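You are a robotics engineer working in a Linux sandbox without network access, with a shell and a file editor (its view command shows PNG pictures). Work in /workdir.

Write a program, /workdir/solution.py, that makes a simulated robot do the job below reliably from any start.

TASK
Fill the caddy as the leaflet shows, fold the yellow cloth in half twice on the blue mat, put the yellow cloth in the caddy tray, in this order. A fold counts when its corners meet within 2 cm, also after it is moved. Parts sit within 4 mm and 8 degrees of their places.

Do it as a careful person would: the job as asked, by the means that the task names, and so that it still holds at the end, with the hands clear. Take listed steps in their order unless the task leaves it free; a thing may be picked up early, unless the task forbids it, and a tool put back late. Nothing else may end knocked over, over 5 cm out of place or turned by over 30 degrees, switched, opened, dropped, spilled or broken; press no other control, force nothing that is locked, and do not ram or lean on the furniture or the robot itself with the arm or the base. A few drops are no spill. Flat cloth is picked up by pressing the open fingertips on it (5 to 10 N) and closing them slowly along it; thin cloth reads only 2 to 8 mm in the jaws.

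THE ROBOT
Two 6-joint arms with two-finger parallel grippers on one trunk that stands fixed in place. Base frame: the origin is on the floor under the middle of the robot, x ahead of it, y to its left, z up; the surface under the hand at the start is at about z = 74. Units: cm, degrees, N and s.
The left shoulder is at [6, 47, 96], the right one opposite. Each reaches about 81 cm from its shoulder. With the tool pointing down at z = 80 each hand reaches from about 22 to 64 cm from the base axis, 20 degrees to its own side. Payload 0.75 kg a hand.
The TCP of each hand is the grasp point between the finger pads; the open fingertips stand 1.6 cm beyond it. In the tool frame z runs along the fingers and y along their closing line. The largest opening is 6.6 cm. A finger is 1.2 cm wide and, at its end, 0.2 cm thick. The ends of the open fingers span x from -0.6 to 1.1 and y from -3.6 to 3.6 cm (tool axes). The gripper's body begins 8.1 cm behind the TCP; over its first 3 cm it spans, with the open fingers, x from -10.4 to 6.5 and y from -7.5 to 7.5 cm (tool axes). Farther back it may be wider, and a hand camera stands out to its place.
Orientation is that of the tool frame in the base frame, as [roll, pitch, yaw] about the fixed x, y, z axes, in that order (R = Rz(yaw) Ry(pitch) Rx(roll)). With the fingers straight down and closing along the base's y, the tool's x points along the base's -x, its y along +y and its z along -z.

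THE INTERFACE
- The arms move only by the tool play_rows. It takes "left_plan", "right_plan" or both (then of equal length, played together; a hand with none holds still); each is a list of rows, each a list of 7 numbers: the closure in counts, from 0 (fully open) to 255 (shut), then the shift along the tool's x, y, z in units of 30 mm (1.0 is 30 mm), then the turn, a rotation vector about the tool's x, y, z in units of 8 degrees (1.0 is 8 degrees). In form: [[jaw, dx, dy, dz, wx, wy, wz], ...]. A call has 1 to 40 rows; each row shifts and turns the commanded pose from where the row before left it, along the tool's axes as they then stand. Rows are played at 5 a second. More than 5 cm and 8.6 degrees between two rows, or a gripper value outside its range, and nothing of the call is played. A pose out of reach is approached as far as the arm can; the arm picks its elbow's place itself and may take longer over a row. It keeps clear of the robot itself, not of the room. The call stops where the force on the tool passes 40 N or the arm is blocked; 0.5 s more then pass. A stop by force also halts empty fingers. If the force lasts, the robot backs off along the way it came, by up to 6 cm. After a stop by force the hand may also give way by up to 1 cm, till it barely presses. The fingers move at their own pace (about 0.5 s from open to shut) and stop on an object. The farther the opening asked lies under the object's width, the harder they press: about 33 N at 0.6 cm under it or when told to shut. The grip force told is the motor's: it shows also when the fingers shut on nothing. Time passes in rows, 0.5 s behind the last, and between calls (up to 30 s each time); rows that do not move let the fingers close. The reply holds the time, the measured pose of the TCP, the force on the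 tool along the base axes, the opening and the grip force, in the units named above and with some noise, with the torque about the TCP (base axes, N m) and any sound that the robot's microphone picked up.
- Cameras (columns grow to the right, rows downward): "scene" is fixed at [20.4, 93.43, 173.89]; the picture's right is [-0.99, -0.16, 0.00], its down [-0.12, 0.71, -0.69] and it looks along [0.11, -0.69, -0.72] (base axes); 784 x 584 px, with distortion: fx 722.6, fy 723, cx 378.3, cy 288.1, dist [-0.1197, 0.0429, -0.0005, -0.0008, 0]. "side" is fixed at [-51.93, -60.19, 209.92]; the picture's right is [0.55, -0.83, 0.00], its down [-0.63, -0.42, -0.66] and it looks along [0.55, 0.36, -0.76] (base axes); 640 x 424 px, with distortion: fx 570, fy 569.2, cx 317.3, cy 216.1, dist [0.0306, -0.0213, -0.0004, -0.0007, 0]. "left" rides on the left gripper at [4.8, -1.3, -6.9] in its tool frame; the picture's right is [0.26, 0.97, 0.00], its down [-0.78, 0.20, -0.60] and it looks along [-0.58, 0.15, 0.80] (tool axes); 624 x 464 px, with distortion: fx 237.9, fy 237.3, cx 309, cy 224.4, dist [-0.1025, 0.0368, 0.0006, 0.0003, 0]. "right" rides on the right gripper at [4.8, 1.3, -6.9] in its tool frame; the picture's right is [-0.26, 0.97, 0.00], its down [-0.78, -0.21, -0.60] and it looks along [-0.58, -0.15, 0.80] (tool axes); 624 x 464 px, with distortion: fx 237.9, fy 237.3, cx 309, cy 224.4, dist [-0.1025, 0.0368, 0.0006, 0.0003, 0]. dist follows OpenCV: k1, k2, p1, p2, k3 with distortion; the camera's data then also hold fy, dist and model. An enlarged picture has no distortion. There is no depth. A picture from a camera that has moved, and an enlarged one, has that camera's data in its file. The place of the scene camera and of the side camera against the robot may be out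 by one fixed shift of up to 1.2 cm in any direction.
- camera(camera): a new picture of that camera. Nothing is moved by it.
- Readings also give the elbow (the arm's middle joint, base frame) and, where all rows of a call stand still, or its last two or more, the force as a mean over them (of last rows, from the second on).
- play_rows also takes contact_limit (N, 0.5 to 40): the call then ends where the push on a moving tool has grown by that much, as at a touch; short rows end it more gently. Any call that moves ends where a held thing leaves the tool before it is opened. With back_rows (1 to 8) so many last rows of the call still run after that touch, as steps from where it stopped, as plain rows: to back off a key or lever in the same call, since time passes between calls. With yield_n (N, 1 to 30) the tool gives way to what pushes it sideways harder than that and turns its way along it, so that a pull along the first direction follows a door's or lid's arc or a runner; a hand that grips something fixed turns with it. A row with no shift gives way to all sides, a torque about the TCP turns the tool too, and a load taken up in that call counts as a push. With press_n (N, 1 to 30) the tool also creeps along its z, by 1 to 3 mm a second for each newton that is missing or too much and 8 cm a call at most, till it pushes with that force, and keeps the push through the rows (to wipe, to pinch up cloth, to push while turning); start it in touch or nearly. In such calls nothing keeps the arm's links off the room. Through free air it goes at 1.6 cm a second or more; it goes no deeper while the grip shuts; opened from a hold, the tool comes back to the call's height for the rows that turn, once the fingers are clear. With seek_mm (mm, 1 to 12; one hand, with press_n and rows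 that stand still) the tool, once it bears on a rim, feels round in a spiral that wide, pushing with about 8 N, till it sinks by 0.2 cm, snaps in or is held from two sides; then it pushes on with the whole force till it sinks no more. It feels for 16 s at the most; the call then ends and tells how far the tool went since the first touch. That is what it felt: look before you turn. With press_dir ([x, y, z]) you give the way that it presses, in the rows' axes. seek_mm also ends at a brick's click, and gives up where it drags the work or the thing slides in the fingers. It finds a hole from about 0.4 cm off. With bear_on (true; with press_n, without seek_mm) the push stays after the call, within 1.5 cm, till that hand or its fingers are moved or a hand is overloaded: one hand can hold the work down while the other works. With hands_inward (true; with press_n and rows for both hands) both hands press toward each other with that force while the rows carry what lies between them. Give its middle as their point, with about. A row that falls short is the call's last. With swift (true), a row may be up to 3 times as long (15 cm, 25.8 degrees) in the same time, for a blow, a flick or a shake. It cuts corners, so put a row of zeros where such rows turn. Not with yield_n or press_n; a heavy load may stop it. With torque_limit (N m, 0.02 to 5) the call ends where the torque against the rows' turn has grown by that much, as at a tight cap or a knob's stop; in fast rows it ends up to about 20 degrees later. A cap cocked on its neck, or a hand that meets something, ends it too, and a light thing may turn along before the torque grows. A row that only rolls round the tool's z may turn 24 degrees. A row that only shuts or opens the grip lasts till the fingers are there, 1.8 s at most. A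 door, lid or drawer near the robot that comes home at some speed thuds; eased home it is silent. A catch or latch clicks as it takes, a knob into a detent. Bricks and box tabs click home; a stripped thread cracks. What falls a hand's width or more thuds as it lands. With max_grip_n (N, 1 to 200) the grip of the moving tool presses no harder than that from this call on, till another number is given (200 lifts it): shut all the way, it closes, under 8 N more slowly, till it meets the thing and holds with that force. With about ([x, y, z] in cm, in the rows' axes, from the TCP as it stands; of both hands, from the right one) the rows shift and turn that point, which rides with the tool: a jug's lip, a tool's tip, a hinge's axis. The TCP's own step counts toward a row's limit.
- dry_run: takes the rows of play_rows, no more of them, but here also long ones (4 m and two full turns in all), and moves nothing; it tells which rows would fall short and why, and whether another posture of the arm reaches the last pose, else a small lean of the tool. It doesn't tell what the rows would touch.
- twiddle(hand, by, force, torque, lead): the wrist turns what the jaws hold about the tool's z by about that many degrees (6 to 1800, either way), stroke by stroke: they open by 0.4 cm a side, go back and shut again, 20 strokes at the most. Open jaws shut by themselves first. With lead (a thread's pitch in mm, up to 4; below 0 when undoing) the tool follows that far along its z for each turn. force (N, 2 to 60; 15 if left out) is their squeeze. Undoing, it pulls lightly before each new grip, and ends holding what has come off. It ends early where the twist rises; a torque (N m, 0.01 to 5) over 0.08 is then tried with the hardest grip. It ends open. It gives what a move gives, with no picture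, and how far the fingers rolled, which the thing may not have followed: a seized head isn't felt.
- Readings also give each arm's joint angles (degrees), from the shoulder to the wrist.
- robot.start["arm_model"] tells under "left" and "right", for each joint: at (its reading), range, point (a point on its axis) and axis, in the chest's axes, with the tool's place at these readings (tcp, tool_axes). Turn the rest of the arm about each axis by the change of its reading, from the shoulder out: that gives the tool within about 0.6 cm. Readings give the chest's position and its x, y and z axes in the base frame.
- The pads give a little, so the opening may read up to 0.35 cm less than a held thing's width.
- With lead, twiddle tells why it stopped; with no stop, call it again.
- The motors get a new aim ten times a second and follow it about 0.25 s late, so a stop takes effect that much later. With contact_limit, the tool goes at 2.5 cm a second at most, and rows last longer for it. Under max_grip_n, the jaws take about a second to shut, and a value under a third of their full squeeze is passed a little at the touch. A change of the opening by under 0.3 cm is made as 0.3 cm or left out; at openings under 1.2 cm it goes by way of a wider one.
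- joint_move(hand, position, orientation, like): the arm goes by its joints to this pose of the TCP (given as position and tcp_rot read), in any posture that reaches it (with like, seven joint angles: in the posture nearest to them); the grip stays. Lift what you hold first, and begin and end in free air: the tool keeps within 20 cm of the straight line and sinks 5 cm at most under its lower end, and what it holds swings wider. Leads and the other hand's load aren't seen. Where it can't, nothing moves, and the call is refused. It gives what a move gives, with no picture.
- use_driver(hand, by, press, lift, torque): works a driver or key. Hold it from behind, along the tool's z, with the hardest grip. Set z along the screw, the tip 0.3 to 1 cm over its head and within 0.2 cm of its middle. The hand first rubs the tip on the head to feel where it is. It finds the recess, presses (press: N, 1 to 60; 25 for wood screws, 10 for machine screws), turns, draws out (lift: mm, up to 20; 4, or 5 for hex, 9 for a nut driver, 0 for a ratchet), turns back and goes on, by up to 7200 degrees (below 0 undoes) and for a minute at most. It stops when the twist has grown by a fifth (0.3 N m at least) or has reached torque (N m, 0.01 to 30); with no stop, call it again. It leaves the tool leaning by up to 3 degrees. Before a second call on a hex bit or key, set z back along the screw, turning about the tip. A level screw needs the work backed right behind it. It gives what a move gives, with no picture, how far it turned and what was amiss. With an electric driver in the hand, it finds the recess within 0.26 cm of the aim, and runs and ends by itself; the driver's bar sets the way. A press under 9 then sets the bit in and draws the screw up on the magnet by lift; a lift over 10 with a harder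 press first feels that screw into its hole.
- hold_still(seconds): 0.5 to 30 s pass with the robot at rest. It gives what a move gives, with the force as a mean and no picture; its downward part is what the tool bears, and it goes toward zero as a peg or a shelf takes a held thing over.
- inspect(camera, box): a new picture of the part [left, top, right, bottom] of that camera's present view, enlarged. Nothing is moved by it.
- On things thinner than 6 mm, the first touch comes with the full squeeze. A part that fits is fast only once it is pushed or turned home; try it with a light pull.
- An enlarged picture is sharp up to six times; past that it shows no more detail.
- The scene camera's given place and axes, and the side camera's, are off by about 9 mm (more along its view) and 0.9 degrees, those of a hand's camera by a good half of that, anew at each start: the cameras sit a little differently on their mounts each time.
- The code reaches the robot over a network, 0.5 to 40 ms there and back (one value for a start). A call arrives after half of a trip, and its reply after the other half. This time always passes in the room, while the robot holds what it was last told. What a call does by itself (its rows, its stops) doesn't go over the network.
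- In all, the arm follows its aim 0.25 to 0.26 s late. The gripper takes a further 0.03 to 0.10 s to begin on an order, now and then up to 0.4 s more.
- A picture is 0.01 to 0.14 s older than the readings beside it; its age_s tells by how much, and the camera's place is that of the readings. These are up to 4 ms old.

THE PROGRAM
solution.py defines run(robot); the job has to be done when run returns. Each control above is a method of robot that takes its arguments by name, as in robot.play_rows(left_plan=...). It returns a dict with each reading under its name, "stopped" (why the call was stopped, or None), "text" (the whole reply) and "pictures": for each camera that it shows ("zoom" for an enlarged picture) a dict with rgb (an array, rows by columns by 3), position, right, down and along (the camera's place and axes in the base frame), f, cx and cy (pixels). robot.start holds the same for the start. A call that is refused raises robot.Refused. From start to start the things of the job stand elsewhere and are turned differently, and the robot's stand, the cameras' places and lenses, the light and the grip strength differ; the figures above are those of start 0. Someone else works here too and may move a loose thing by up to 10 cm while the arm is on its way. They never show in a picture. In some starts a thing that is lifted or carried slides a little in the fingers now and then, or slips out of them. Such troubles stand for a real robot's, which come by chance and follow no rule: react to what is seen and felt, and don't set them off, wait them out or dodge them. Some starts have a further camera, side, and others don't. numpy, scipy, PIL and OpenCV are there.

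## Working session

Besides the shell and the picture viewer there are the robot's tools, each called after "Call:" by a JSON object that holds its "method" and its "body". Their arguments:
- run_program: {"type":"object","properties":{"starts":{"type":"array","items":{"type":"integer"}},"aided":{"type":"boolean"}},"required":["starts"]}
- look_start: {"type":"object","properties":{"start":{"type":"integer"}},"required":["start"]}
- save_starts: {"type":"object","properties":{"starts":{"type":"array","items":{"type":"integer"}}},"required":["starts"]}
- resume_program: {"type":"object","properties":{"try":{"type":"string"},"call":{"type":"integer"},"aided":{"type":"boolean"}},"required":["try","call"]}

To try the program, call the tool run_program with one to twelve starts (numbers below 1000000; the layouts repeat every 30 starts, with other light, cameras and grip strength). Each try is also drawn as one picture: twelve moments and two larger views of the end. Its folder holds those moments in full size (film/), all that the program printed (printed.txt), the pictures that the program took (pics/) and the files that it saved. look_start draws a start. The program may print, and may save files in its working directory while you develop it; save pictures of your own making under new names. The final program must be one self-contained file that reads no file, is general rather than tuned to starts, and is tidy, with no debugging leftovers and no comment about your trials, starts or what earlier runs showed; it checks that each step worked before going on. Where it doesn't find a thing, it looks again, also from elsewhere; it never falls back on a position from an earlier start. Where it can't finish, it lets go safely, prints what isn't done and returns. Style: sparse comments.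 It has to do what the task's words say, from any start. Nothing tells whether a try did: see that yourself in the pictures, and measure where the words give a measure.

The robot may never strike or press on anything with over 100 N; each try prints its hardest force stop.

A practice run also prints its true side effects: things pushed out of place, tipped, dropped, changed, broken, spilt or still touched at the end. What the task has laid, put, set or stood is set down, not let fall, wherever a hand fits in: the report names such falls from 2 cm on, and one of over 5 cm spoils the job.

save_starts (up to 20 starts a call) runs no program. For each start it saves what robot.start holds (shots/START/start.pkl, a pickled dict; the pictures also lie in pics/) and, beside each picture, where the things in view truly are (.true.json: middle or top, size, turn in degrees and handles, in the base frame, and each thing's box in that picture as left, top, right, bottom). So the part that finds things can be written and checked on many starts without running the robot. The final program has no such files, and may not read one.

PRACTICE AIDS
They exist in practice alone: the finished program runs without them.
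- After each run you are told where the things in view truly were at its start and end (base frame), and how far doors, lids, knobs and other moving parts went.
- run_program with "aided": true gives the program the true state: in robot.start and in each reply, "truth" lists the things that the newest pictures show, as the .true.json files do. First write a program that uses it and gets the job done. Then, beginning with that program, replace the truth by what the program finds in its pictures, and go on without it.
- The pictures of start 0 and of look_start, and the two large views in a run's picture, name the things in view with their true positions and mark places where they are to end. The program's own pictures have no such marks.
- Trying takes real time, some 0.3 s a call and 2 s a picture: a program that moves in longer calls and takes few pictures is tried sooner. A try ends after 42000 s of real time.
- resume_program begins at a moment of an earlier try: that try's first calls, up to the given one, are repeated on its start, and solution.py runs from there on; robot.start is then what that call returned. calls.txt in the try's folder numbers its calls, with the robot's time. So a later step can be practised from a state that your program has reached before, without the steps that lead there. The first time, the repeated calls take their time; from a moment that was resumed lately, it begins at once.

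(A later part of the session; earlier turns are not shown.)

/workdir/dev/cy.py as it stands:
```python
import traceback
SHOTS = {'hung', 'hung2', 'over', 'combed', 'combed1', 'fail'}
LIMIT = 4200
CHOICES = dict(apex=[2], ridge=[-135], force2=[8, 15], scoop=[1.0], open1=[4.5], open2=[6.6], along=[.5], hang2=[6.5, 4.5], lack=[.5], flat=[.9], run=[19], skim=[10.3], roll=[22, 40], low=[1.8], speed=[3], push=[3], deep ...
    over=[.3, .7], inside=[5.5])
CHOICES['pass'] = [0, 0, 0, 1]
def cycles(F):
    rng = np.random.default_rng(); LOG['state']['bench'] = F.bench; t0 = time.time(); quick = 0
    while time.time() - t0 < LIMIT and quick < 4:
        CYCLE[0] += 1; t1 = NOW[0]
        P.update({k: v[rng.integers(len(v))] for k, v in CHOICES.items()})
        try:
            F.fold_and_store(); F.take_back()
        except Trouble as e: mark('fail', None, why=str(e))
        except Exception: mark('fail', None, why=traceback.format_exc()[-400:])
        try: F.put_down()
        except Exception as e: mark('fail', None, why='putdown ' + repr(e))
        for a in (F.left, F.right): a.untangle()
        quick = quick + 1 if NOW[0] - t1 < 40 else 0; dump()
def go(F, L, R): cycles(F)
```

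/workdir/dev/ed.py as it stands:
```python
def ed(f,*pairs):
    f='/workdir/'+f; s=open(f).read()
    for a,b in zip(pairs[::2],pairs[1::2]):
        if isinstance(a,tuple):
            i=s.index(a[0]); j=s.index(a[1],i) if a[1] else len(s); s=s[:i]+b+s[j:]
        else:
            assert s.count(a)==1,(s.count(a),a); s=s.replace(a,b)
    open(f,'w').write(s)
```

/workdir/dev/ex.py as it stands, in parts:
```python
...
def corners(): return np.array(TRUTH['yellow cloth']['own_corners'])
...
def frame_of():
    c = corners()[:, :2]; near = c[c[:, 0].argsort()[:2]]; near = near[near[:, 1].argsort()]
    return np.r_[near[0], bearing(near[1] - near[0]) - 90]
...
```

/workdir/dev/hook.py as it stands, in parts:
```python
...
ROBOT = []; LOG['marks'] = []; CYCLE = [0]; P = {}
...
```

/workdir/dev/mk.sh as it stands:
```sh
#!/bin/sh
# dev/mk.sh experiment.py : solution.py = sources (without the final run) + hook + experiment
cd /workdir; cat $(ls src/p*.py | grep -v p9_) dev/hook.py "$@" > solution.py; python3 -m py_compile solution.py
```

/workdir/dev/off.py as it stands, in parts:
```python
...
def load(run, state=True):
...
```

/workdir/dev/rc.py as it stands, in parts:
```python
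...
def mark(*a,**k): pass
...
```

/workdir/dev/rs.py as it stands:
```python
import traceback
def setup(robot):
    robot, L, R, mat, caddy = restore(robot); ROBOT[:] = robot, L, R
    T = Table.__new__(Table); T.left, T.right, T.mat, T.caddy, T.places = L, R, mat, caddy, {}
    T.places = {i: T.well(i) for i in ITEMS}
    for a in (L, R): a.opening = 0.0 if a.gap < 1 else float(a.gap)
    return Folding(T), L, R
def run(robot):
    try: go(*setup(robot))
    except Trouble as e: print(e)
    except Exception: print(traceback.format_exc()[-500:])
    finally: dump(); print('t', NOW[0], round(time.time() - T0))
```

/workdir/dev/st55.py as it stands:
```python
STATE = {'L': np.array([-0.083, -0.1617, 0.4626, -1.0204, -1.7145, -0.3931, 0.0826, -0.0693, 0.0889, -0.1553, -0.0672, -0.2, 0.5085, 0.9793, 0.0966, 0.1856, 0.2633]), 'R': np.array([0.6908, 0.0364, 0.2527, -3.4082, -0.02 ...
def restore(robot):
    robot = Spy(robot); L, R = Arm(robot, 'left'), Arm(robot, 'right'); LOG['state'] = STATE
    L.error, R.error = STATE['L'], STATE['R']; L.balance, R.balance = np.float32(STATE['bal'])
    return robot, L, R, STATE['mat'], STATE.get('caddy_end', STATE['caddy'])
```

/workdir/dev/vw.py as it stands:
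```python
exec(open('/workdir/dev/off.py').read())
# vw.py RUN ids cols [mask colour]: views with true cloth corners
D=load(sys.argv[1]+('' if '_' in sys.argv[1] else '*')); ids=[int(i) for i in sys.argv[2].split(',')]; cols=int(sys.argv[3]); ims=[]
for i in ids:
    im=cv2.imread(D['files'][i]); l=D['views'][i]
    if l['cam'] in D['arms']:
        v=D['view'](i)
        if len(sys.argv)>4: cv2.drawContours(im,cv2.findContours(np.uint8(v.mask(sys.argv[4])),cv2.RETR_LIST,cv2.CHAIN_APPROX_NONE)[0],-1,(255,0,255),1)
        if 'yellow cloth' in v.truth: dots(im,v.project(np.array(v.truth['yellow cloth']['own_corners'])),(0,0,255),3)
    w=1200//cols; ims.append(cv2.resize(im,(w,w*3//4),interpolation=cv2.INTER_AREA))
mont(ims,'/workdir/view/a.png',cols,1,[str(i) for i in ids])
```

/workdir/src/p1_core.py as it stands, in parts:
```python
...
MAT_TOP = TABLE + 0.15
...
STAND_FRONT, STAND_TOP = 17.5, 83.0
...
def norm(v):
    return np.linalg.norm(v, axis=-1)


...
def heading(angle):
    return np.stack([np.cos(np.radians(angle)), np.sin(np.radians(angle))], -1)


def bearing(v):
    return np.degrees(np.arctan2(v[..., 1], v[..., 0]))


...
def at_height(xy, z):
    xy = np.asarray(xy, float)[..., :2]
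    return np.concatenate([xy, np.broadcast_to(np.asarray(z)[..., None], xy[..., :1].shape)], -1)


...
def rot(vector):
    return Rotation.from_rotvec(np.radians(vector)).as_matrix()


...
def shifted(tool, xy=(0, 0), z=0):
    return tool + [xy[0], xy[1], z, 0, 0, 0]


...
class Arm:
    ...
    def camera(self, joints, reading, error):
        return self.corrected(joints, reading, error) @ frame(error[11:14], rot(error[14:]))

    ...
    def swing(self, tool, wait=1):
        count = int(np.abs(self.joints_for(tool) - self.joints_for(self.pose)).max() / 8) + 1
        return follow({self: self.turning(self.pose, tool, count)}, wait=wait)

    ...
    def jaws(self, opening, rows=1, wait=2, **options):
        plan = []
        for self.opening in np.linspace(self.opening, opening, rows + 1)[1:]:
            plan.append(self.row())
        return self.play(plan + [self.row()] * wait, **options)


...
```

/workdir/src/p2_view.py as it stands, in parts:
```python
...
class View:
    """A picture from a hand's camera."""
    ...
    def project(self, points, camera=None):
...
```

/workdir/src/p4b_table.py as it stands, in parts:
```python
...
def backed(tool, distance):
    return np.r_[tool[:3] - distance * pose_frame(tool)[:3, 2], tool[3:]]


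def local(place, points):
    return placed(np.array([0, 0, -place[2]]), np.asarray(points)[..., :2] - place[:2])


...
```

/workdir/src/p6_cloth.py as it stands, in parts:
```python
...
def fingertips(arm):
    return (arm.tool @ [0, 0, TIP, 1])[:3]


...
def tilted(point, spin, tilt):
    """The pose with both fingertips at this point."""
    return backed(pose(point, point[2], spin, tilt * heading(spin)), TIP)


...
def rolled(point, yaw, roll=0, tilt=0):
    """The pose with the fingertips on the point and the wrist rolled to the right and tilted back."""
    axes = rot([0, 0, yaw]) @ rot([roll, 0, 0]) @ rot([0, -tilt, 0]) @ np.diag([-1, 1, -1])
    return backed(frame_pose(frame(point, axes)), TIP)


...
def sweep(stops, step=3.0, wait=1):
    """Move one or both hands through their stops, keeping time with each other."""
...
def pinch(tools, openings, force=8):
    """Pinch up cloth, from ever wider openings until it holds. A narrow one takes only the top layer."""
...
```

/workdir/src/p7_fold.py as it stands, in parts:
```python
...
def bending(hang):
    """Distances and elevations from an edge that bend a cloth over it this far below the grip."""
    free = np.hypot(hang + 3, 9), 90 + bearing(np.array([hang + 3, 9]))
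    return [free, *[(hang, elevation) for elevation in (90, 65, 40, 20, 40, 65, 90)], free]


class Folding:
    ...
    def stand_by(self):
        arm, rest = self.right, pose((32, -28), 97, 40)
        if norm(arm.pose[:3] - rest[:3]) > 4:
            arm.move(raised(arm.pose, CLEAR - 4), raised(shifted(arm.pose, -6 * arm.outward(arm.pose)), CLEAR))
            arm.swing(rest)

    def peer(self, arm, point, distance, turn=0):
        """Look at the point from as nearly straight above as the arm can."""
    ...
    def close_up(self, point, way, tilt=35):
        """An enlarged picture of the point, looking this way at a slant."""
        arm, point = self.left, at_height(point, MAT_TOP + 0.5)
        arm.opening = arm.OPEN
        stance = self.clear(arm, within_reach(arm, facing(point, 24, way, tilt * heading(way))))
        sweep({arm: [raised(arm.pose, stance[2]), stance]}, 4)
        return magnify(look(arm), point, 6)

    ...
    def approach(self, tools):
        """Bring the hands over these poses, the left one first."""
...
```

Call:
{"method": "resume_program", "body": {"try": "068_start55", "call": 357, "aided": true}}

```text
start 55: the program ran to its end; ended at 613 s after 34 calls; force stops 0; side effects: none; picture: runs/074_start55/film.png
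truly, at the start (base frame, cm): air duster middle [30.6, -3.7, 79.9], turned -101.0 degrees; putty pot middle [28.4, -20.5, 76.8], turned 137.0 degrees; screen spray middle [32.1, -10.4, 79.3], turned 51.0 degrees; swab tube middle [29.6, 2.0, 78.0], turned 95.0 degrees; keyboard brush middle [26.2, -9.1, 77.8], turned -59.0 degrees; yellow cloth middle [55.0, 25.1, 76.1], its own corners [[43.8, 27.1, 75.4], [48.0, 23.1, 74.3], [58.9, 15.5, 74.3], [61.8, 37.7, 74.4]], 30% lying open; blue mat top [50.3, 23.5, 74.2], turned -98.0 degrees; caddy tray top [47.4, -11.4, 74.4], turned -98.0 degrees; caddy middle [50.3, -11.8, 75.5], turned -98.0 degrees
truly, at the end (base frame, cm): air duster middle [61.0, -6.7, 80.3], turned -157.0 degrees; putty pot middle [60.1, -11.9, 77.2], turned 99.0 degrees; screen spray middle [59.3, -16.6, 79.7], turned 106.0 degrees; swab tube middle [58.4, -20.9, 78.4], turned 101.0 degrees; keyboard brush middle [57.7, -24.6, 78.2], turned -49.0 degrees; yellow cloth middle [44.2, 17.2, 75.0], its own corners [[36.8, 23.6, 75.3], [38.4, 22.6, 74.3], [35.0, 21.4, 74.4], [35.7, 22.3, 75.3]], 27% lying open; blue mat top [50.3, 23.5, 74.2], turned -98.0 degrees; caddy tray top [46.3, -12.6, 74.4], turned -101.0 degrees; caddy middle [49.3, -13.2, 75.5], turned -101.0 degrees; fan carton middle [49.6, 57.4, 75.2], turned -91.0 degrees; white spares box right front ear middle [46.2, 66.7, 74.1], turned to -0.0 degrees (shut 90.0, open 0.0); paste carton middle [61.5, 56.2, 75.1], turned -14.0 degrees
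truly, parts that move: white spares box right front ear turns from 90 (shut) to 0 (open) degrees: -0 at the start, -0 to -0 on the way, -0 at the end; white spares box right side turns from 90 (shut) to 0 (open) degrees: 0 at the start, 0 to 0 on the way, 0 at the end; white spares box inner wall turns from 90 (shut) to 0 (open) degrees: 0 at the start, 0 to 0 on the way, 0 at the end; white spares box wall top turns from 90 (shut) to 0 (open) degrees: -0 at the start, -0 to -0 on the way, -0 at the end; white spares box front wall turns from 90 (shut) to 0 (open) degrees: -0 at the start, -0 to -0 on the way, -0 at the end; white spares box right back ear turns from 90 (shut) to 0 (open) degrees: 0 at the start, 0 to 0 on the way, 0 at the end; white spares box right lid wing turns from 90 (shut) to 0 (open) degrees: 0 at the start, 0 to 0 on the way, 0 at the end
soft    2.27 z0.9  x[-5.7,-5.2,-5.8,-6.0] y[-11.5,-11.3,12.5,12.2] z[0.6,0.4,0.2,0.5] max 24.0
again   6.59 z0.9  x[-5.7,-5.1,-5.7,-6.0] y[-11.8,-11.6,12.3,12.0] z[0.6,0.4,0.2,0.5] max 24.1
soft    0.74 z0.9  x[-7.6,-6.9,-7.5,-7.6] y[-7.6,-7.7,8.1,7.7] z[0.4,0.2,0.3,0.4] max 15.7
draped  0.35 z15.8  x[-7.7,-5.0,-6.4,-6.1] y[-0.3,-1.6,2.9,4.3] z[-8.2,-9.8,-9.0,-7.9] max 6.3
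over    0.35 z12.0  x[-7.7,-4.6,-6.0,-6.3] y[-0.3,0.1,2.3,3.2] z[-8.2,-10.3,-9.9,-8.3] max 4.0
down    0.35 z1.4  x[-8.0,-4.9,-6.4,-6.9] y[7.5,9.3,9.9,8.4] z[0.1,0.0,1.0,0.6] max 3.6
square  6.59 z17.4  x[-7.7,-4.5,-6.2,-7.1] y[0.6,2.3,3.0,1.6] z[0.1,0.0,1.0,1.0] max 3.6
t 612.9 137
```

```bash
cd /workdir
sed -n '/def hand_points/,/^def /p;/def block/,/^def /p;/def backed/,/^def /p;/def within_reach/,/^def /p;/def park/,/^def /p' src/p3_survey.py src/p4*.py src/p5*.py | grep -v '^$' | head -60; cat src/p4b_table.py; python3 dev/vw.py 068_start55 97,98,101,103 2; python3 - <<'E'
import pickle
for m in pickle.load(open('/workdir/runs/068_start55/log.pkl','rb'))['marks']:
    if m['cycle']==1 and m['tag'] in('strip','hung1'): print(m['tag'],m['view'],m['top'],m.get('sides'),m.get('leans'))
E
```

```text
def within_reach(arm, tool):
    """The pose, drawn toward the shoulder or pushed from it as far as the arm needs."""
    options = (shifted(tool, way * size * arm.outward(tool)) for size in range(60) for way in (-1, 1))
    return next((option for option in options if arm.reaches(option, 57)), tool)
def travel(arm, tool):
def park(arm):
    rest = pose((30, 48 * arm.side), 106, 0)
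    if norm(arm.pose[:3] - rest[:3]) > 4:
        travel(arm, rest)
def survey_table(robot, left, right):
def block(*spans):
    ticks = [np.linspace(low, high, int((high - low) / 1.7) + 2) for low, high in spans]
    return np.stack(np.meshgrid(*ticks), -1).reshape(-1, 3)
HAND_BODY = np.concatenate([block((-1.9, 2.4), (-7.5, 7.5), (-9.8, -7)), block((3, 6.7), (-2.4, 2.4), (-9.3, -7)),
                            block((-3.6, 2.5), (-3, 3), (-22, -10)), block((-10.6, -4), (-2.4, 2.4), (-14, -9.7))])
def hand_points(opening):
def hand_points(opening):
    fingers = [(x * min(0.6 + 0.42 * d, 2.8), side * (opening / 2 + y * np.clip(0.55 * d - 0.2, 0.2, 2.5)), 1.6 - d)
               for d in np.arange(0, 8.5, 0.9) for x in (-1, 0, 1) for y in (0, 1) for side in (-1, 1)]
    return np.concatenate([fingers, HAND_BODY])
def backed(tool, distance):
def backed(tool, distance):
    return np.r_[tool[:3] - distance * pose_frame(tool)[:3, 2], tool[3:]]
def local(place, points):


# ---------------------------------------------------------------- room for the hands

def block(*spans):
    ticks = [np.linspace(low, high, int((high - low) / 1.7) + 2) for low, high in spans]
    return np.stack(np.meshgrid(*ticks), -1).reshape(-1, 3)


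HAND_BODY = np.concatenate([block((-1.9, 2.4), (-7.5, 7.5), (-9.8, -7)), block((3, 6.7), (-2.4, 2.4), (-9.3, -7)),
                            block((-3.6, 2.5), (-3, 3), (-22, -10)), block((-10.6, -4), (-2.4, 2.4), (-14, -9.7))])


def hand_points(opening):
    fingers = [(x * min(0.6 + 0.42 * d, 2.8), side * (opening / 2 + y * np.clip(0.55 * d - 0.2, 0.2, 2.5)), 1.6 - d)
               for d in np.arange(0, 8.5, 0.9) for x in (-1, 0, 1) for y in (0, 1) for side in (-1, 1)]
    return np.concatenate([fingers, HAND_BODY])


def backed(tool, distance):
    return np.r_[tool[:3] - distance * pose_frame(tool)[:3, 2], tool[3:]]


def local(place, points):
    return placed(np.array([0, 0, -place[2]]), np.asarray(points)[..., :2] - place[:2])


def outside(place, size, points):
    """How far the points lie outside a rectangle; negative inside it."""
    return (np.abs(local(place, points)) - size / 2).max(-1)


class Table:
    """Where things stand, and how much room they leave a hand."""

    def __init__(self, survey):
        self.left, self.right = survey.arms
        self.mat, self.caddy, self.places = survey.mat, survey.caddy, {}
        for item in ITEMS:
            spots = self.ground(self.caddy, 42)
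            sure, place = find_standing(survey.views, item, spots[spots[:, 2] == TABLE])
            if sure > 0.35:
                self.places[item] = place

    def well(self, item):
        return Place(placed(self.caddy, [item.well, WELL_ROW, FLOOR]), UP)

    def move_caddy(self, caddy):
        seated = [item for item, place in self.places.items() if norm(place.foot - self.well(item).foot) < 0.1]
        self.caddy = caddy
        self.places.update({item: self.well(item) for item in seated})

    def ground(self, near, span):
        """Spots on the table and in the tray."""
        spots = grid(near, span, 0.4).reshape(-1, 2)
        within = outside(self.caddy, CADDY_SIZE, spots) < 0
        free = ~within | (local(self.caddy, spots)[:, 1] < WELL_ROW - 3)
        return at_height(spots, np.where(within, FLOOR, TABLE))[free & (spots[:, 0] > STAND_FRONT) | ~free.any()]

    def room(self, arm, tool, hand, item=None):
        """Least distance from these points of the hand, and from the forearm, to all but the item."""
        matrix = pose_frame(tool)
        wrist = backed(tool, arm.HAND)[:3]
        forearm = wrist - at_height(np.outer(range(0, 25, 3), arm.outward(wrist)), 4)
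        points = np.concatenate([hand @ matrix[:3, :3].T + matrix[:3, 3], forearm])
        xy, z = points[:, :2], points[:, 2]
        back, off = local(self.caddy, xy)[:, 1], outside(self.caddy, CADDY_SIZE, xy)
        top = np.where(norm(points - tool[:3]) > 6, z - TABLE, np.inf)
        stand = np.maximum(xy[:, 0] - STAND_FRONT - 1, z - STAND_TOP)
        leaflet = np.maximum(19 + 0.5 * (z - TABLE) - back, z - 101)
        walls = np.maximum(np.abs(off + 0.25) - 0.25, z - WALL_TOP)
        wells = np.max([off, WELL_ROW - 3 - back, z - RIM], 0) + 0.7
        items = []
        for other, (foot, axis) in self.places.items():
            aside, along = norm(np.cross(points - foot, axis)), (points - foot) @ axis
            items += [np.max([aside - width / 2, along - height, -along], 0) for width, height
                      in ((other.width, other.shoulder), (other.cap_width, other.height)) if other is not item]
        return np.min([top, stand, leaflet, walls, wells, *items])
hung1 98 90.4 None [np.float64(31.638020415519808), np.float64(8.015724865793059)]
strip 101 75.3 [14.84452183 29.60933719 14.37192325 29.74090151] None
```

View /workdir/view/a.png

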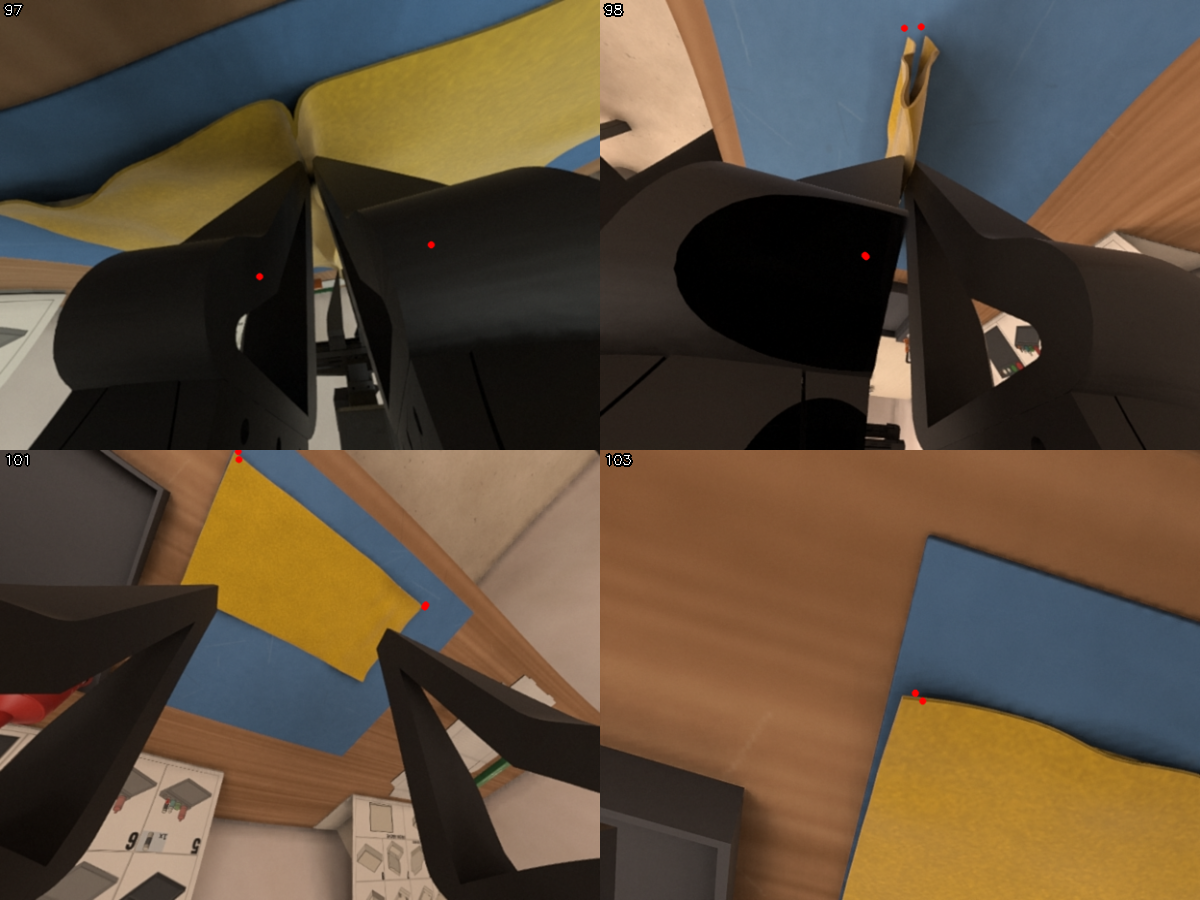

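```bash
cd /workdir && cat > dev/bk.py <<'E'
def tell(tag, arm, o, yaw):
    mark(tag + '_', arm); c = corners()[o]; t = fingertips(ROBOT[2])
    print(tag.ljust(7), '%.2f %.2f z%.1f %.1f' % (ROBOT[2].gap, ROBOT[1].gap, t[2] - 74.15, fingertips(ROBOT[1])[2] - 74.15), *[k + str(v.round(1).tolist()).replace(' ', '') for k, v in zip('xyz', (*local(np.r_[t[:2], yaw], c).T, c[:, 2] - 74.3))],
          'pairs %.1f %.1f max %.1f' % (norm(c[0] - c[1]), norm(c[2] - c[3]), norm(c[:, None] - c).max()))
def scene(tag): ROBOT[0].camera(camera='scene'); mark(tag + '_', None)
def book_trial(F, L, R, bias=.3, inside=7.4, w=1.2, tilts=(45, 35), roll=25, rise=.6, comb=0, slack=.3):
    P.update({k: v[0] for k, v in CHOICES.items()})
    F.peer(L, F.at(13, 14), 44); fr = frame_of(); c = corners(); l = local(fr, c) - 14.7
    o = [(l @ v).argmax() for v in ((-1, -1), (1, -1), (1, 1), (-1, 1))]; c = c[o, :2]
    ends = (c[[0, 3]] + c[[1, 2]]) / 2; way = bearing(ends[1] - ends[0]); yaw = way - 90; ends += bias * heading(yaw)
    tools = {R: tilted(at_height(ends[0] + 3 * heading(way), MAT_TOP), way, tilts[0]), L: tilted(at_height(ends[1] - inside * heading(way), MAT_TOP), way, tilts[1])}
    L.swing(shifted(tools[L], 3 * heading(way), 10)); F.approach(tools); pinch(tools, [4.5])
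    span = norm(fingertips(L) - fingertips(R)); arm2 = span - 11.75; print('span %.1f' % span)
    def book(p, way, turn=0, roll=0, up=0):
        q = p + at_height((11.75 - w / 2 - slack * abs(np.sin(np.radians(turn / 2)))) * heading(way) + w * heading(way + turn / 2) + (arm2 - w / 2 - slack * abs(np.sin(np.radians(turn / 2)))) * heading(way + turn), up)
        return rolled(p, way, roll, tilts[0]), rolled(q, way + turn, roll * np.cos(np.radians(turn)), tilts[1])
    def go2(stops, step=3): sweep({R: [s[0] for s in stops], L: [s[1] for s in stops]}, step)
    at = lambda x, z: F.at(x, 3, z); way = F.yaw + 90; yaw = F.yaw
    sweep({a: [shifted(a.pose, z=13)] for a in (R, L)}, 2); tell('hung', L, o, yaw)
    edge = lambda y, hang, turn: [book(np.array([STAND_FRONT, y, STAND_TOP]) + d * rot([0, e, 0]) @ [-1, 0, 0], 90, turn) for d, e in bending(hang)]
    go2(edge(-3, 7.5, 0), 4.5)
    go2([book(at(22, 16), way)]); tell('combed', R, o, yaw)
    go2([book(at(x, z), way) for x, z in ((19, 13), (13, 10), (6, 4.5), (2, 2), (0, 1.5))]); tell('strip', R, o, yaw); scene('strip')
    go2([book(at(x, z), way) for x, z in ((3, 6), (9, 13), (12, 16))])
    go2([book(at(12, 16), way, -t) for t in range(10, 91, 10)]); scene('half')
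    go2([book(at(12, 16), way, -t) for t in range(100, 181, 10)]); tell('closed', R, o, yaw); scene('closed')
    if comb: go2(edge(0, comb, -180), 4)
    go2([book(at(22, 16), way, -180)]); tell('over', L, o, yaw)
    go2([book(at(x, z), way, -180, -roll * k, rise * k) for x, z, k in ((19, 13, 0), (13, 10, 0), (7, 5, .5), (4, 2.5, 1), (2, 1.5, 1))]); tell('down', R, o, yaw)
    for a in (L, R): a.opening = 1.5
    sweep({a: [a.pose] * 2 for a in (L, R)}); sweep({a: [backed(a.pose, 5), shifted(backed(a.pose, 8), z=6)] for a in (L, R)}, 1.5)
    F.stand_by(); F.peer(L, F.at(8, 8), 26); tell('square', L, o, yaw)
E
cat > /tmp/x.py <<'E'
def go(F, L, R): book_trial(F, L, R)
E
dev/mk.sh dev/st55.py dev/rs.py dev/cy.py dev/ex.py dev/bk.py /tmp/x.py
```

```text
(no output)
```

Call:
{"method": "resume_program", "body": {"try": "068_start55", "call": 326, "aided": true}}

```text
start 55: the program ran to its end; ended at 569 s after 39 calls; force stops 0; side effects: none; picture: runs/075_start55/film.png
truly, at the start (base frame, cm): air duster middle [30.6, -3.7, 79.9], turned -101.0 degrees; putty pot middle [28.4, -20.5, 76.8], turned 137.0 degrees; screen spray middle [32.1, -10.4, 79.3], turned 51.0 degrees; swab tube middle [29.6, 2.0, 78.0], turned 95.0 degrees; keyboard brush middle [26.2, -9.1, 77.8], turned -59.0 degrees; yellow cloth middle [55.0, 25.1, 76.1], its own corners [[43.8, 27.1, 75.4], [48.0, 23.1, 74.3], [58.9, 15.5, 74.3], [61.8, 37.7, 74.4]], 30% lying open; blue mat top [50.3, 23.5, 74.2], turned -98.0 degrees; caddy tray top [47.4, -11.4, 74.4], turned -98.0 degrees; caddy middle [50.3, -11.8, 75.5], turned -98.0 degrees
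truly, at the end (base frame, cm): air duster middle [61.0, -6.7, 80.3], turned -157.0 degrees; putty pot middle [60.1, -11.9, 77.2], turned 99.0 degrees; screen spray middle [59.3, -16.6, 79.7], turned 106.0 degrees; swab tube middle [58.4, -20.9, 78.4], turned 101.0 degrees; keyboard brush middle [57.7, -24.6, 78.2], turned -49.0 degrees; yellow cloth middle [42.6, 12.5, 74.8], its own corners [[47.3, 5.9, 76.3], [45.9, 2.9, 74.3], [46.4, 2.2, 74.1], [50.3, 7.2, 74.6]], 30% lying open; blue mat top [50.3, 23.5, 74.2], turned -98.0 degrees; caddy tray top [46.3, -12.6, 74.4], turned -101.0 degrees; caddy middle [49.3, -13.2, 75.5], turned -101.0 degrees
truly, parts that move: white spares box right front ear turns from 90 (shut) to 0 (open) degrees: -0 at the start, -0 to -0 on the way, -0 at the end; white spares box right side turns from 90 (shut) to 0 (open) degrees: 0 at the start, 0 to 0 on the way, 0 at the end; white spares box right back ear turns from 90 (shut) to 0 (open) degrees: 0 at the start, 0 to 0 on the way, 0 at the end; white spares box right lid wing turns from 90 (shut) to 0 (open) degrees: 0 at the start, 0 to 0 on the way, 0 at the end; white spares box inner wall turns from 90 (shut) to 0 (open) degrees: 0 at the start, 0 to 0 on the way, 0 at the end; white spares box wall top turns from 90 (shut) to 0 (open) degrees: -0 at the start, -0 to -0 on the way, -0 at the end; white spares box front wall turns from 90 (shut) to 0 (open) degrees: -0 at the start, -0 to -0 on the way, -0 at the end; white spares box back wall turns from 90 (shut) to 0 (open) degrees: -0 at the start, -0 to -0 on the way, -0 at the end
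span 19.3
hung    0.19 0.19 z13.6 14.9 x[-3.0,2.1,-2.0,-2.6] y[-2.3,-1.6,25.6,26.1] z[0.0,0.1,0.6,0.9] pairs 5.1 0.8 max 28.4
combed  0.19 0.19 z15.3 15.8 x[-1.0,-0.9,-2.7,-3.4] y[-2.6,-2.0,25.2,25.7] z[1.0,1.6,1.3,1.5] pairs 0.8 0.9 max 28.4
strip   0.19 0.19 z1.7 1.7 x[12.4,12.7,12.7,12.1] y[-3.4,-2.9,26.5,26.3] z[0.0,0.0,0.0,0.0] pairs 0.5 0.6 max 29.9
closed  0.19 0.19 z15.6 16.0 x[1.4,1.2,2.0,2.0] y[-4.2,-3.6,-0.2,-0.8] z[1.7,2.4,1.6,1.7] pairs 0.9 0.6 max 4.0
over    0.19 0.19 z16.7 15.9 x[1.1,0.9,0.9,1.0] y[-4.0,-3.7,0.4,-0.6] z[2.8,3.6,1.3,1.6] pairs 0.9 1.0 max 4.7
down    0.19 0.19 z2.6 3.5 x[11.8,11.2,12.2,15.0] y[-5.6,-5.0,-1.9,-0.2] z[-0.2,0.0,2.0,0.1] pairs 0.9 3.9 max 6.3
square  1.50 6.56 z21.3 17.0 x[9.8,9.2,10.1,12.9] y[32.1,32.7,35.9,37.7] z[-0.2,0.0,2.0,0.3] pairs 0.9 3.7 max 6.4
t 568.8 611
```

```bash
cd /workdir && python3 dev/tg.py 075 '.*_' 5; grep STOP runs/075*/log.txt | cut -c1-200
```

```text
10
```

View /workdir/view/a.png

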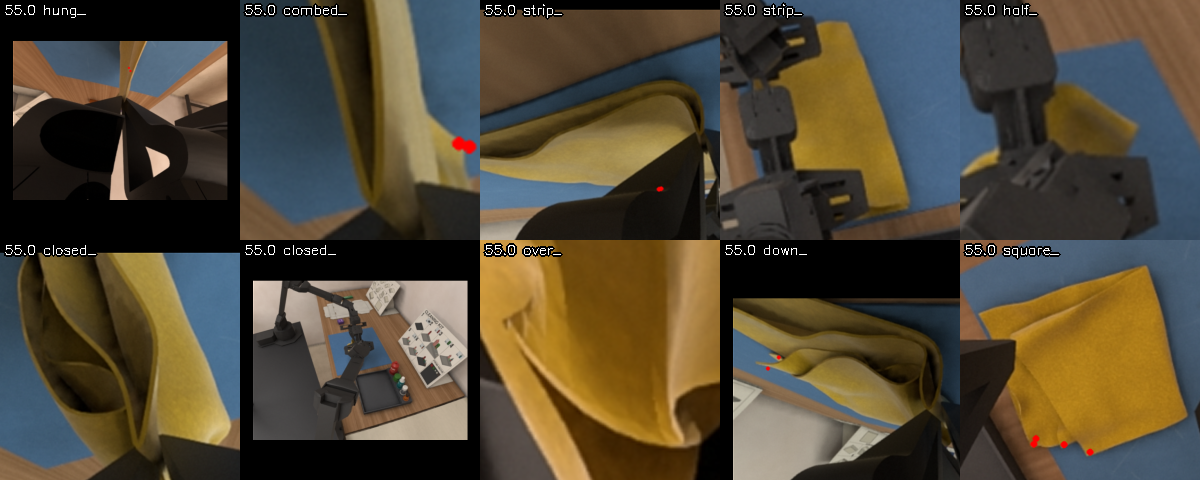

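```bash
cd /workdir && python3 - <<'E'
import sys; sys.path.insert(0,'dev')
from ed import ed
ed('dev/bk.py',"comb=0, slack=.3):","comb=0, slack=.3, rin=3, last=180):")
ed('dev/bk.py',"ends[0] + 3 * heading(way)","ends[0] + rin * heading(way)")
ed('dev/bk.py',"span - 11.75","span - 14.75 + rin")
ed('dev/bk.py',"(11.75 - w / 2","(14.75 - rin - w / 2")
ed('dev/bk.py',"def scene(tag): ROBOT[0].camera(camera='scene'); mark(tag + '_', None)","""def scene(tag, cam='scene'):
    v = View(ROBOT[1], ROBOT[0].camera(camera=cam)['pictures'][cam]); p = v.project((fingertips(ROBOT[1]) + corners().mean(0)) / 2 + [0, 4, 0], v.reading)
    ROBOT[0].inspect(camera=cam, box=[int(x) for x in (*(p - 75), *(p + 75))]); mark(tag + '_', None)""")
ed('dev/bk.py',"; scene('strip')","")
ed('dev/bk.py',"scene('half')","scene('half', 'side')")
ed('dev/bk.py',"scene('closed')","scene('closed', 'side')")
E
ls runs/068_start55/pics | head -5
cat > /tmp/x.py <<'E'
def go(F, L, R): book_trial(F, L, R, inside=5, rin=2.5, tilts=(45, 43))
E
dev/mk.sh dev/st55.py dev/rs.py dev/cy.py dev/ex.py dev/bk.py /tmp/x.py
```

```text
000_left.json
000_left.png
000_right.json
000_right.png
000_scene.json
```

```bash
cd /workdir && ls runs/068_start55/pics | head -8 | tail -3; ls runs/068_start55/pics | grep -q side || sed -i "s/, 'side')/)/" dev/bk.py; dev/mk.sh dev/st55.py dev/rs.py dev/cy.py dev/ex.py dev/bk.py /tmp/x.py
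```

```text
000_scene.png
000_side.json
000_side.png
```

Call:
{"method": "resume_program", "body": {"try": "068_start55", "call": 326, "aided": true}}

```text
start 55: the program ran to its end; ended at 568 s after 40 calls; force stops 0; side effects: none; picture: runs/076_start55/film.png
truly, at the start (base frame, cm): air duster middle [30.6, -3.7, 79.9], turned -101.0 degrees; putty pot middle [28.4, -20.5, 76.8], turned 137.0 degrees; screen spray middle [32.1, -10.4, 79.3], turned 51.0 degrees; swab tube middle [29.6, 2.0, 78.0], turned 95.0 degrees; keyboard brush middle [26.2, -9.1, 77.8], turned -59.0 degrees; yellow cloth middle [55.0, 25.1, 76.1], its own corners [[43.8, 27.1, 75.4], [48.0, 23.1, 74.3], [58.9, 15.5, 74.3], [61.8, 37.7, 74.4]], 30% lying open; blue mat top [50.3, 23.5, 74.2], turned -98.0 degrees; caddy tray top [47.4, -11.4, 74.4], turned -98.0 degrees; caddy middle [50.3, -11.8, 75.5], turned -98.0 degrees
truly, at the end (base frame, cm): air duster middle [61.0, -6.7, 80.3], turned -157.0 degrees; putty pot middle [60.1, -11.9, 77.2], turned 99.0 degrees; screen spray middle [59.3, -16.6, 79.7], turned 106.0 degrees; swab tube middle [58.4, -20.9, 78.4], turned 101.0 degrees; keyboard brush middle [57.7, -24.6, 78.2], turned -49.0 degrees; yellow cloth middle [43.4, 11.9, 74.9], its own corners [[47.6, 4.4, 76.5], [49.7, 4.0, 75.1], [49.6, 3.1, 74.3], [49.5, 5.8, 77.0]], 27% lying open; blue mat top [50.3, 23.5, 74.2], turned -98.0 degrees; caddy tray top [46.3, -12.6, 74.4], turned -101.0 degrees; caddy middle [49.3, -13.2, 75.5], turned -101.0 degrees
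truly, parts that move: white spares box right side turns from 90 (shut) to 0 (open) degrees: 0 at the start, 0 to 0 on the way, 0 at the end; white spares box right front ear turns from 90 (shut) to 0 (open) degrees: -0 at the start, -0 to -0 on the way, -0 at the end; white spares box right back ear turns from 90 (shut) to 0 (open) degrees: 0 at the start, 0 to 0 on the way, 0 at the end; white spares box right lid wing turns from 90 (shut) to 0 (open) degrees: 0 at the start, 0 to 0 on the way, 0 at the end
span 22.3
hung    0.19 0.19 z13.7 14.8 x[-3.5,2.0,-0.6,-3.6] y[-1.9,-1.5,27.8,26.6] z[0.0,0.2,1.1,0.9] pairs 5.5 3.3 max 29.9
combed  0.19 0.19 z14.1 14.7 x[-0.2,-0.2,-0.7,-1.8] y[-2.1,-1.4,27.8,27.1] z[0.0,0.4,0.8,0.5] pairs 0.8 1.3 max 29.9
strip   0.19 0.19 z1.3 1.8 x[12.7,12.9,12.5,12.4] y[-2.5,-2.1,27.5,27.1] z[0.0,0.0,0.2,0.0] pairs 0.5 0.5 max 30.1
closed  0.19 0.19 z15.4 16.0 x[-0.1,-0.1,2.4,2.7] y[-3.6,-3.5,-2.2,-1.6] z[1.4,2.2,2.4,2.0] pairs 0.8 0.8 max 3.5
over    0.19 0.19 z16.8 16.0 x[0.9,0.9,2.0,2.4] y[-3.9,-4.0,-1.5,-1.3] z[3.0,4.0,2.3,1.9] pairs 1.0 0.6 max 3.7
down    0.19 0.19 z2.9 3.8 x[12.4,12.5,10.4,12.5] y[-3.9,-3.0,-2.8,-1.1] z[0.2,0.8,2.2,2.4] pairs 1.1 2.6 max 3.5
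square  1.50 6.59 z21.3 17.1 x[12.7,12.6,10.5,12.1] y[33.3,34.2,34.3,36.0] z[0.0,0.8,2.2,2.7] pairs 1.2 2.4 max 3.8
t 568.4 135
```

```bash
cd /workdir && python3 dev/tg.py 076 '(half|closed|over|down|square)_' 6; grep STOP runs/076*/log.txt | cut -c1-200
```

```text
6
```

View /workdir/view/a.png

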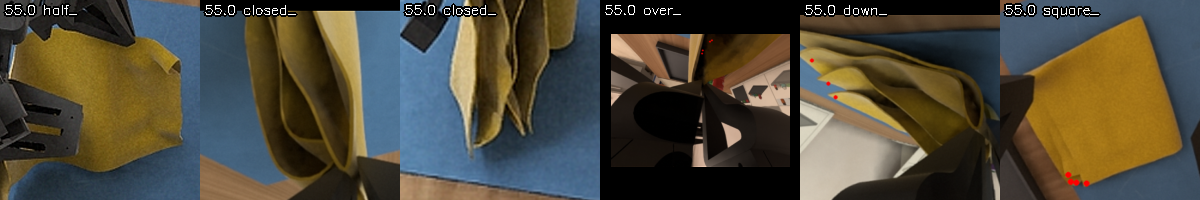

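```bash
cd /workdir && python3 - <<'E'
import sys; sys.path.insert(0,'dev')
from ed import ed
ed('dev/bk.py',"rin=3, last=180):","rin=3, up=0):")
ed('dev/bk.py',"go2([book(at(22, 16), way, -180)]); tell('over', L, o, yaw)","go2([book(at(20, 16), way, -180, 0, up)]); tell('over', R, o, yaw); scene('over', 'side')")
ed('dev/bk.py',"rise * k) for x, z, k in ((19, 13, 0), (13, 10, 0), (7, 5, .5), (4, 2.5, 1), (2, 1.5, 1))","up + (rise - up) * k) for x, z, k in ((17, 13, 0), (11, 10, 0), (5, 5, .5), (2, 2.2, 1), (0, 1, 1))")
ed('dev/bk.py',"F.peer(L, F.at(8, 8), 26); tell('square', L, o, yaw)","F.peer(L, F.at(8, 8), 26); tell('square', L, o, yaw); F.close_up(corners().mean(0), yaw - 100); mark('close_', None)")
E
cat > /tmp/x.py <<'E'
def go(F, L, R): book_trial(F, L, R, inside=4.6, rin=2.5, tilts=(45, 45), comb=6.5, up=.8, rise=.8)
E
dev/mk.sh dev/st55.py dev/rs.py dev/cy.py dev/ex.py dev/bk.py /tmp/x.py
```

```text
(no output)
```

Call:
{"method": "resume_program", "body": {"try": "068_start55", "call": 326, "aided": true}}

```text
start 55: the program ran to its end; ended at 579 s after 48 calls; force stops 0; side effects: none; picture: runs/077_start55/film.png
truly, at the start (base frame, cm): air duster middle [30.6, -3.7, 79.9], turned -101.0 degrees; putty pot middle [28.4, -20.5, 76.8], turned 137.0 degrees; screen spray middle [32.1, -10.4, 79.3], turned 51.0 degrees; swab tube middle [29.6, 2.0, 78.0], turned 95.0 degrees; keyboard brush middle [26.2, -9.1, 77.8], turned -59.0 degrees; yellow cloth middle [55.0, 25.1, 76.1], its own corners [[43.8, 27.1, 75.4], [48.0, 23.1, 74.3], [58.9, 15.5, 74.3], [61.8, 37.7, 74.4]], 30% lying open; blue mat top [50.3, 23.5, 74.2], turned -98.0 degrees; caddy tray top [47.4, -11.4, 74.4], turned -98.0 degrees; caddy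 middle [50.3, -11.8, 75.5], turned -98.0 degrees
truly, at the end (base frame, cm): air duster middle [61.0, -6.7, 80.3], turned -157.0 degrees; putty pot middle [60.1, -11.9, 77.2], turned 99.0 degrees; screen spray middle [59.3, -16.6, 79.7], turned 106.0 degrees; swab tube middle [58.4, -20.9, 78.4], turned 101.0 degrees; keyboard brush middle [57.7, -24.6, 78.2], turned -49.0 degrees; yellow cloth middle [41.8, 11.8, 74.7], its own corners [[46.6, 4.0, 75.1], [46.7, 2.6, 74.4], [47.0, 2.7, 74.3], [48.3, 5.2, 75.2]], 28% lying open; blue mat top [50.3, 23.5, 74.2], turned -98.0 degrees; caddy tray top [46.3, -12.6, 74.4], turned -101.0 degrees; caddy middle [49.3, -13.2, 75.5], turned -101.0 degrees; leaflet middle [87.1, -4.9, 87.3], turned -100.0 degrees
truly, parts that move: white spares box right side turns from 90 (shut) to 0 (open) degrees: 0 at the start, 0 to 0 on the way, 0 at the end; white spares box right front ear turns from 90 (shut) to 0 (open) degrees: -0 at the start, -0 to -0 on the way, -0 at the end; white spares box right back ear turns from 90 (shut) to 0 (open) degrees: 0 at the start, 0 to 0 on the way, 0 at the end; white spares box right lid wing turns from 90 (shut) to 0 (open) degrees: 0 at the start, 0 to 0 on the way, 0 at the end
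span 22.8
hung    0.19 0.19 z13.6 15.0 x[-3.7,2.2,-2.3,-2.9] y[-1.5,-1.0,27.7,27.3] z[0.0,0.0,1.3,1.1] pairs 5.9 0.8 max 29.3
combed  0.19 0.19 z15.4 15.6 x[-1.2,-1.1,-2.0,-2.7] y[-2.3,-1.8,27.4,27.1] z[1.1,1.7,1.6,1.5] pairs 0.8 0.8 max 29.8
strip   0.19 0.19 z1.5 1.6 x[12.5,12.7,13.3,13.1] y[-3.2,-2.8,26.9,26.5] z[0.0,0.0,0.2,0.0] pairs 0.5 0.4 max 30.1
closed  0.19 0.19 z15.7 16.0 x[-0.1,0.0,2.4,2.9] y[-3.8,-3.7,-1.9,-1.8] z[1.7,2.7,2.6,2.1] pairs 1.0 0.7 max 3.6
over    0.19 0.19 z16.0 16.4 x[-0.7,-0.6,1.5,2.0] y[-4.2,-4.2,-1.9,-2.5] z[2.1,3.0,2.9,2.7] pairs 0.9 0.8 max 3.3
down    0.19 0.19 z2.3 4.2 x[11.9,11.6,11.3,12.8] y[-3.8,-3.9,-2.5,-1.1] z[0.0,0.1,0.8,0.9] pairs 0.3 2.1 max 3.2
square  1.50 6.59 z21.5 16.9 x[10.2,9.9,9.6,11.1] y[32.9,32.7,34.1,35.5] z[0.0,0.1,0.8,0.9] pairs 0.3 2.1 max 3.2
t 579.4 169
```

```bash
cd /workdir && python3 dev/tg.py 077 '(over|down|square|close)_' 5; grep STOP runs/077*/log.txt | cut -c1-200
```

```text
5
```

View /workdir/view/a.png

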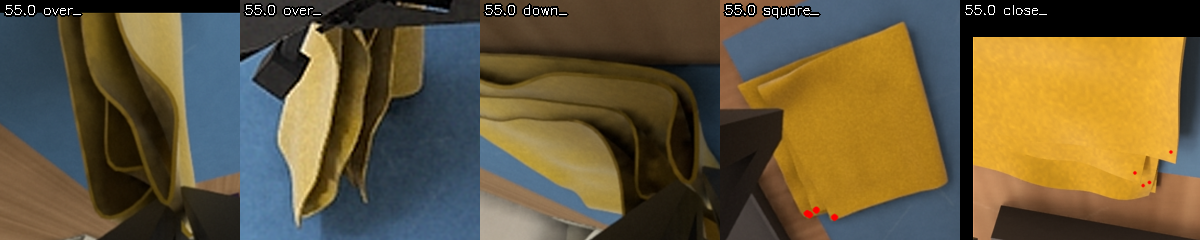

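```bash
cd /workdir
python3 - <<'E'
import sys; sys.path.insert(0,'dev')
from ed import ed
ed('dev/bk.py',"tell('strip', R, o, yaw)","tell('strip', R, o, yaw)\n    ys = local(np.r_[fingertips(R)[:2], yaw], corners())[:, 1]; rin = 14.75 - ys.mean(); arm2 = span - ys.mean(); print('rin %.1f' % rin)")
ed('dev/bk.py',("    for a in (L, R): a.opening = 1.5","for a in (L, R)}, 1.5)\n"),"""    R.jaws(1.5); sweep({R: [backed(R.pose, 5), shifted(backed(R.pose, 8), z=6)]}, 1.5); tell('off', L, o, yaw)
    sweep({L: [book(at(-w - pull, 1.5), way, -180, -roll)[1]]}, 1); tell('pulled', R, o, yaw)
    L.jaws(1.5); sweep({L: [shifted(L.pose, -3 * F.ahead, 2), shifted(L.pose, -3 * F.ahead, 8)]}, 1.5)
""")
ed('dev/bk.py',"rin=3, up=0):","rin=3, up=0, pull=1.5):")
E
sed -n '/R.jaws/,$p' dev/bk.py | cut -c1-120
cat > /tmp/x.py <<'E'
def go(F, L, R): book_trial(F, L, R, inside=5, rin=2.5, tilts=(45, 45), comb=6.5, up=2, rise=1)
E
dev/mk.sh dev/st55.py dev/rs.py dev/cy.py dev/ex.py dev/bk.py /tmp/x.py
```

```text
    R.jaws(1.5); sweep({R: [backed(R.pose, 5), shifted(backed(R.pose, 8), z=6)]}, 1.5); tell('off', L, o, yaw)
    sweep({L: [book(at(-w - pull, 1.5), way, -180, -roll)[1]]}, 1); tell('pulled', R, o, yaw)
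    L.jaws(1.5); sweep({L: [shifted(L.pose, -3 * F.ahead, 2), shifted(L.pose, -3 * F.ahead, 8)]}, 1.5)
for a in (L, R)}, 1.5)
    F.stand_by(); F.peer(L, F.at(8, 8), 26); tell('square', L, o, yaw); F.close_up(corners().mean(0), yaw - 100); mark('  File "solution.py", line 2094
    for a in (L, R)}, 1.5)
                   ^
SyntaxError: unmatched '}'
```

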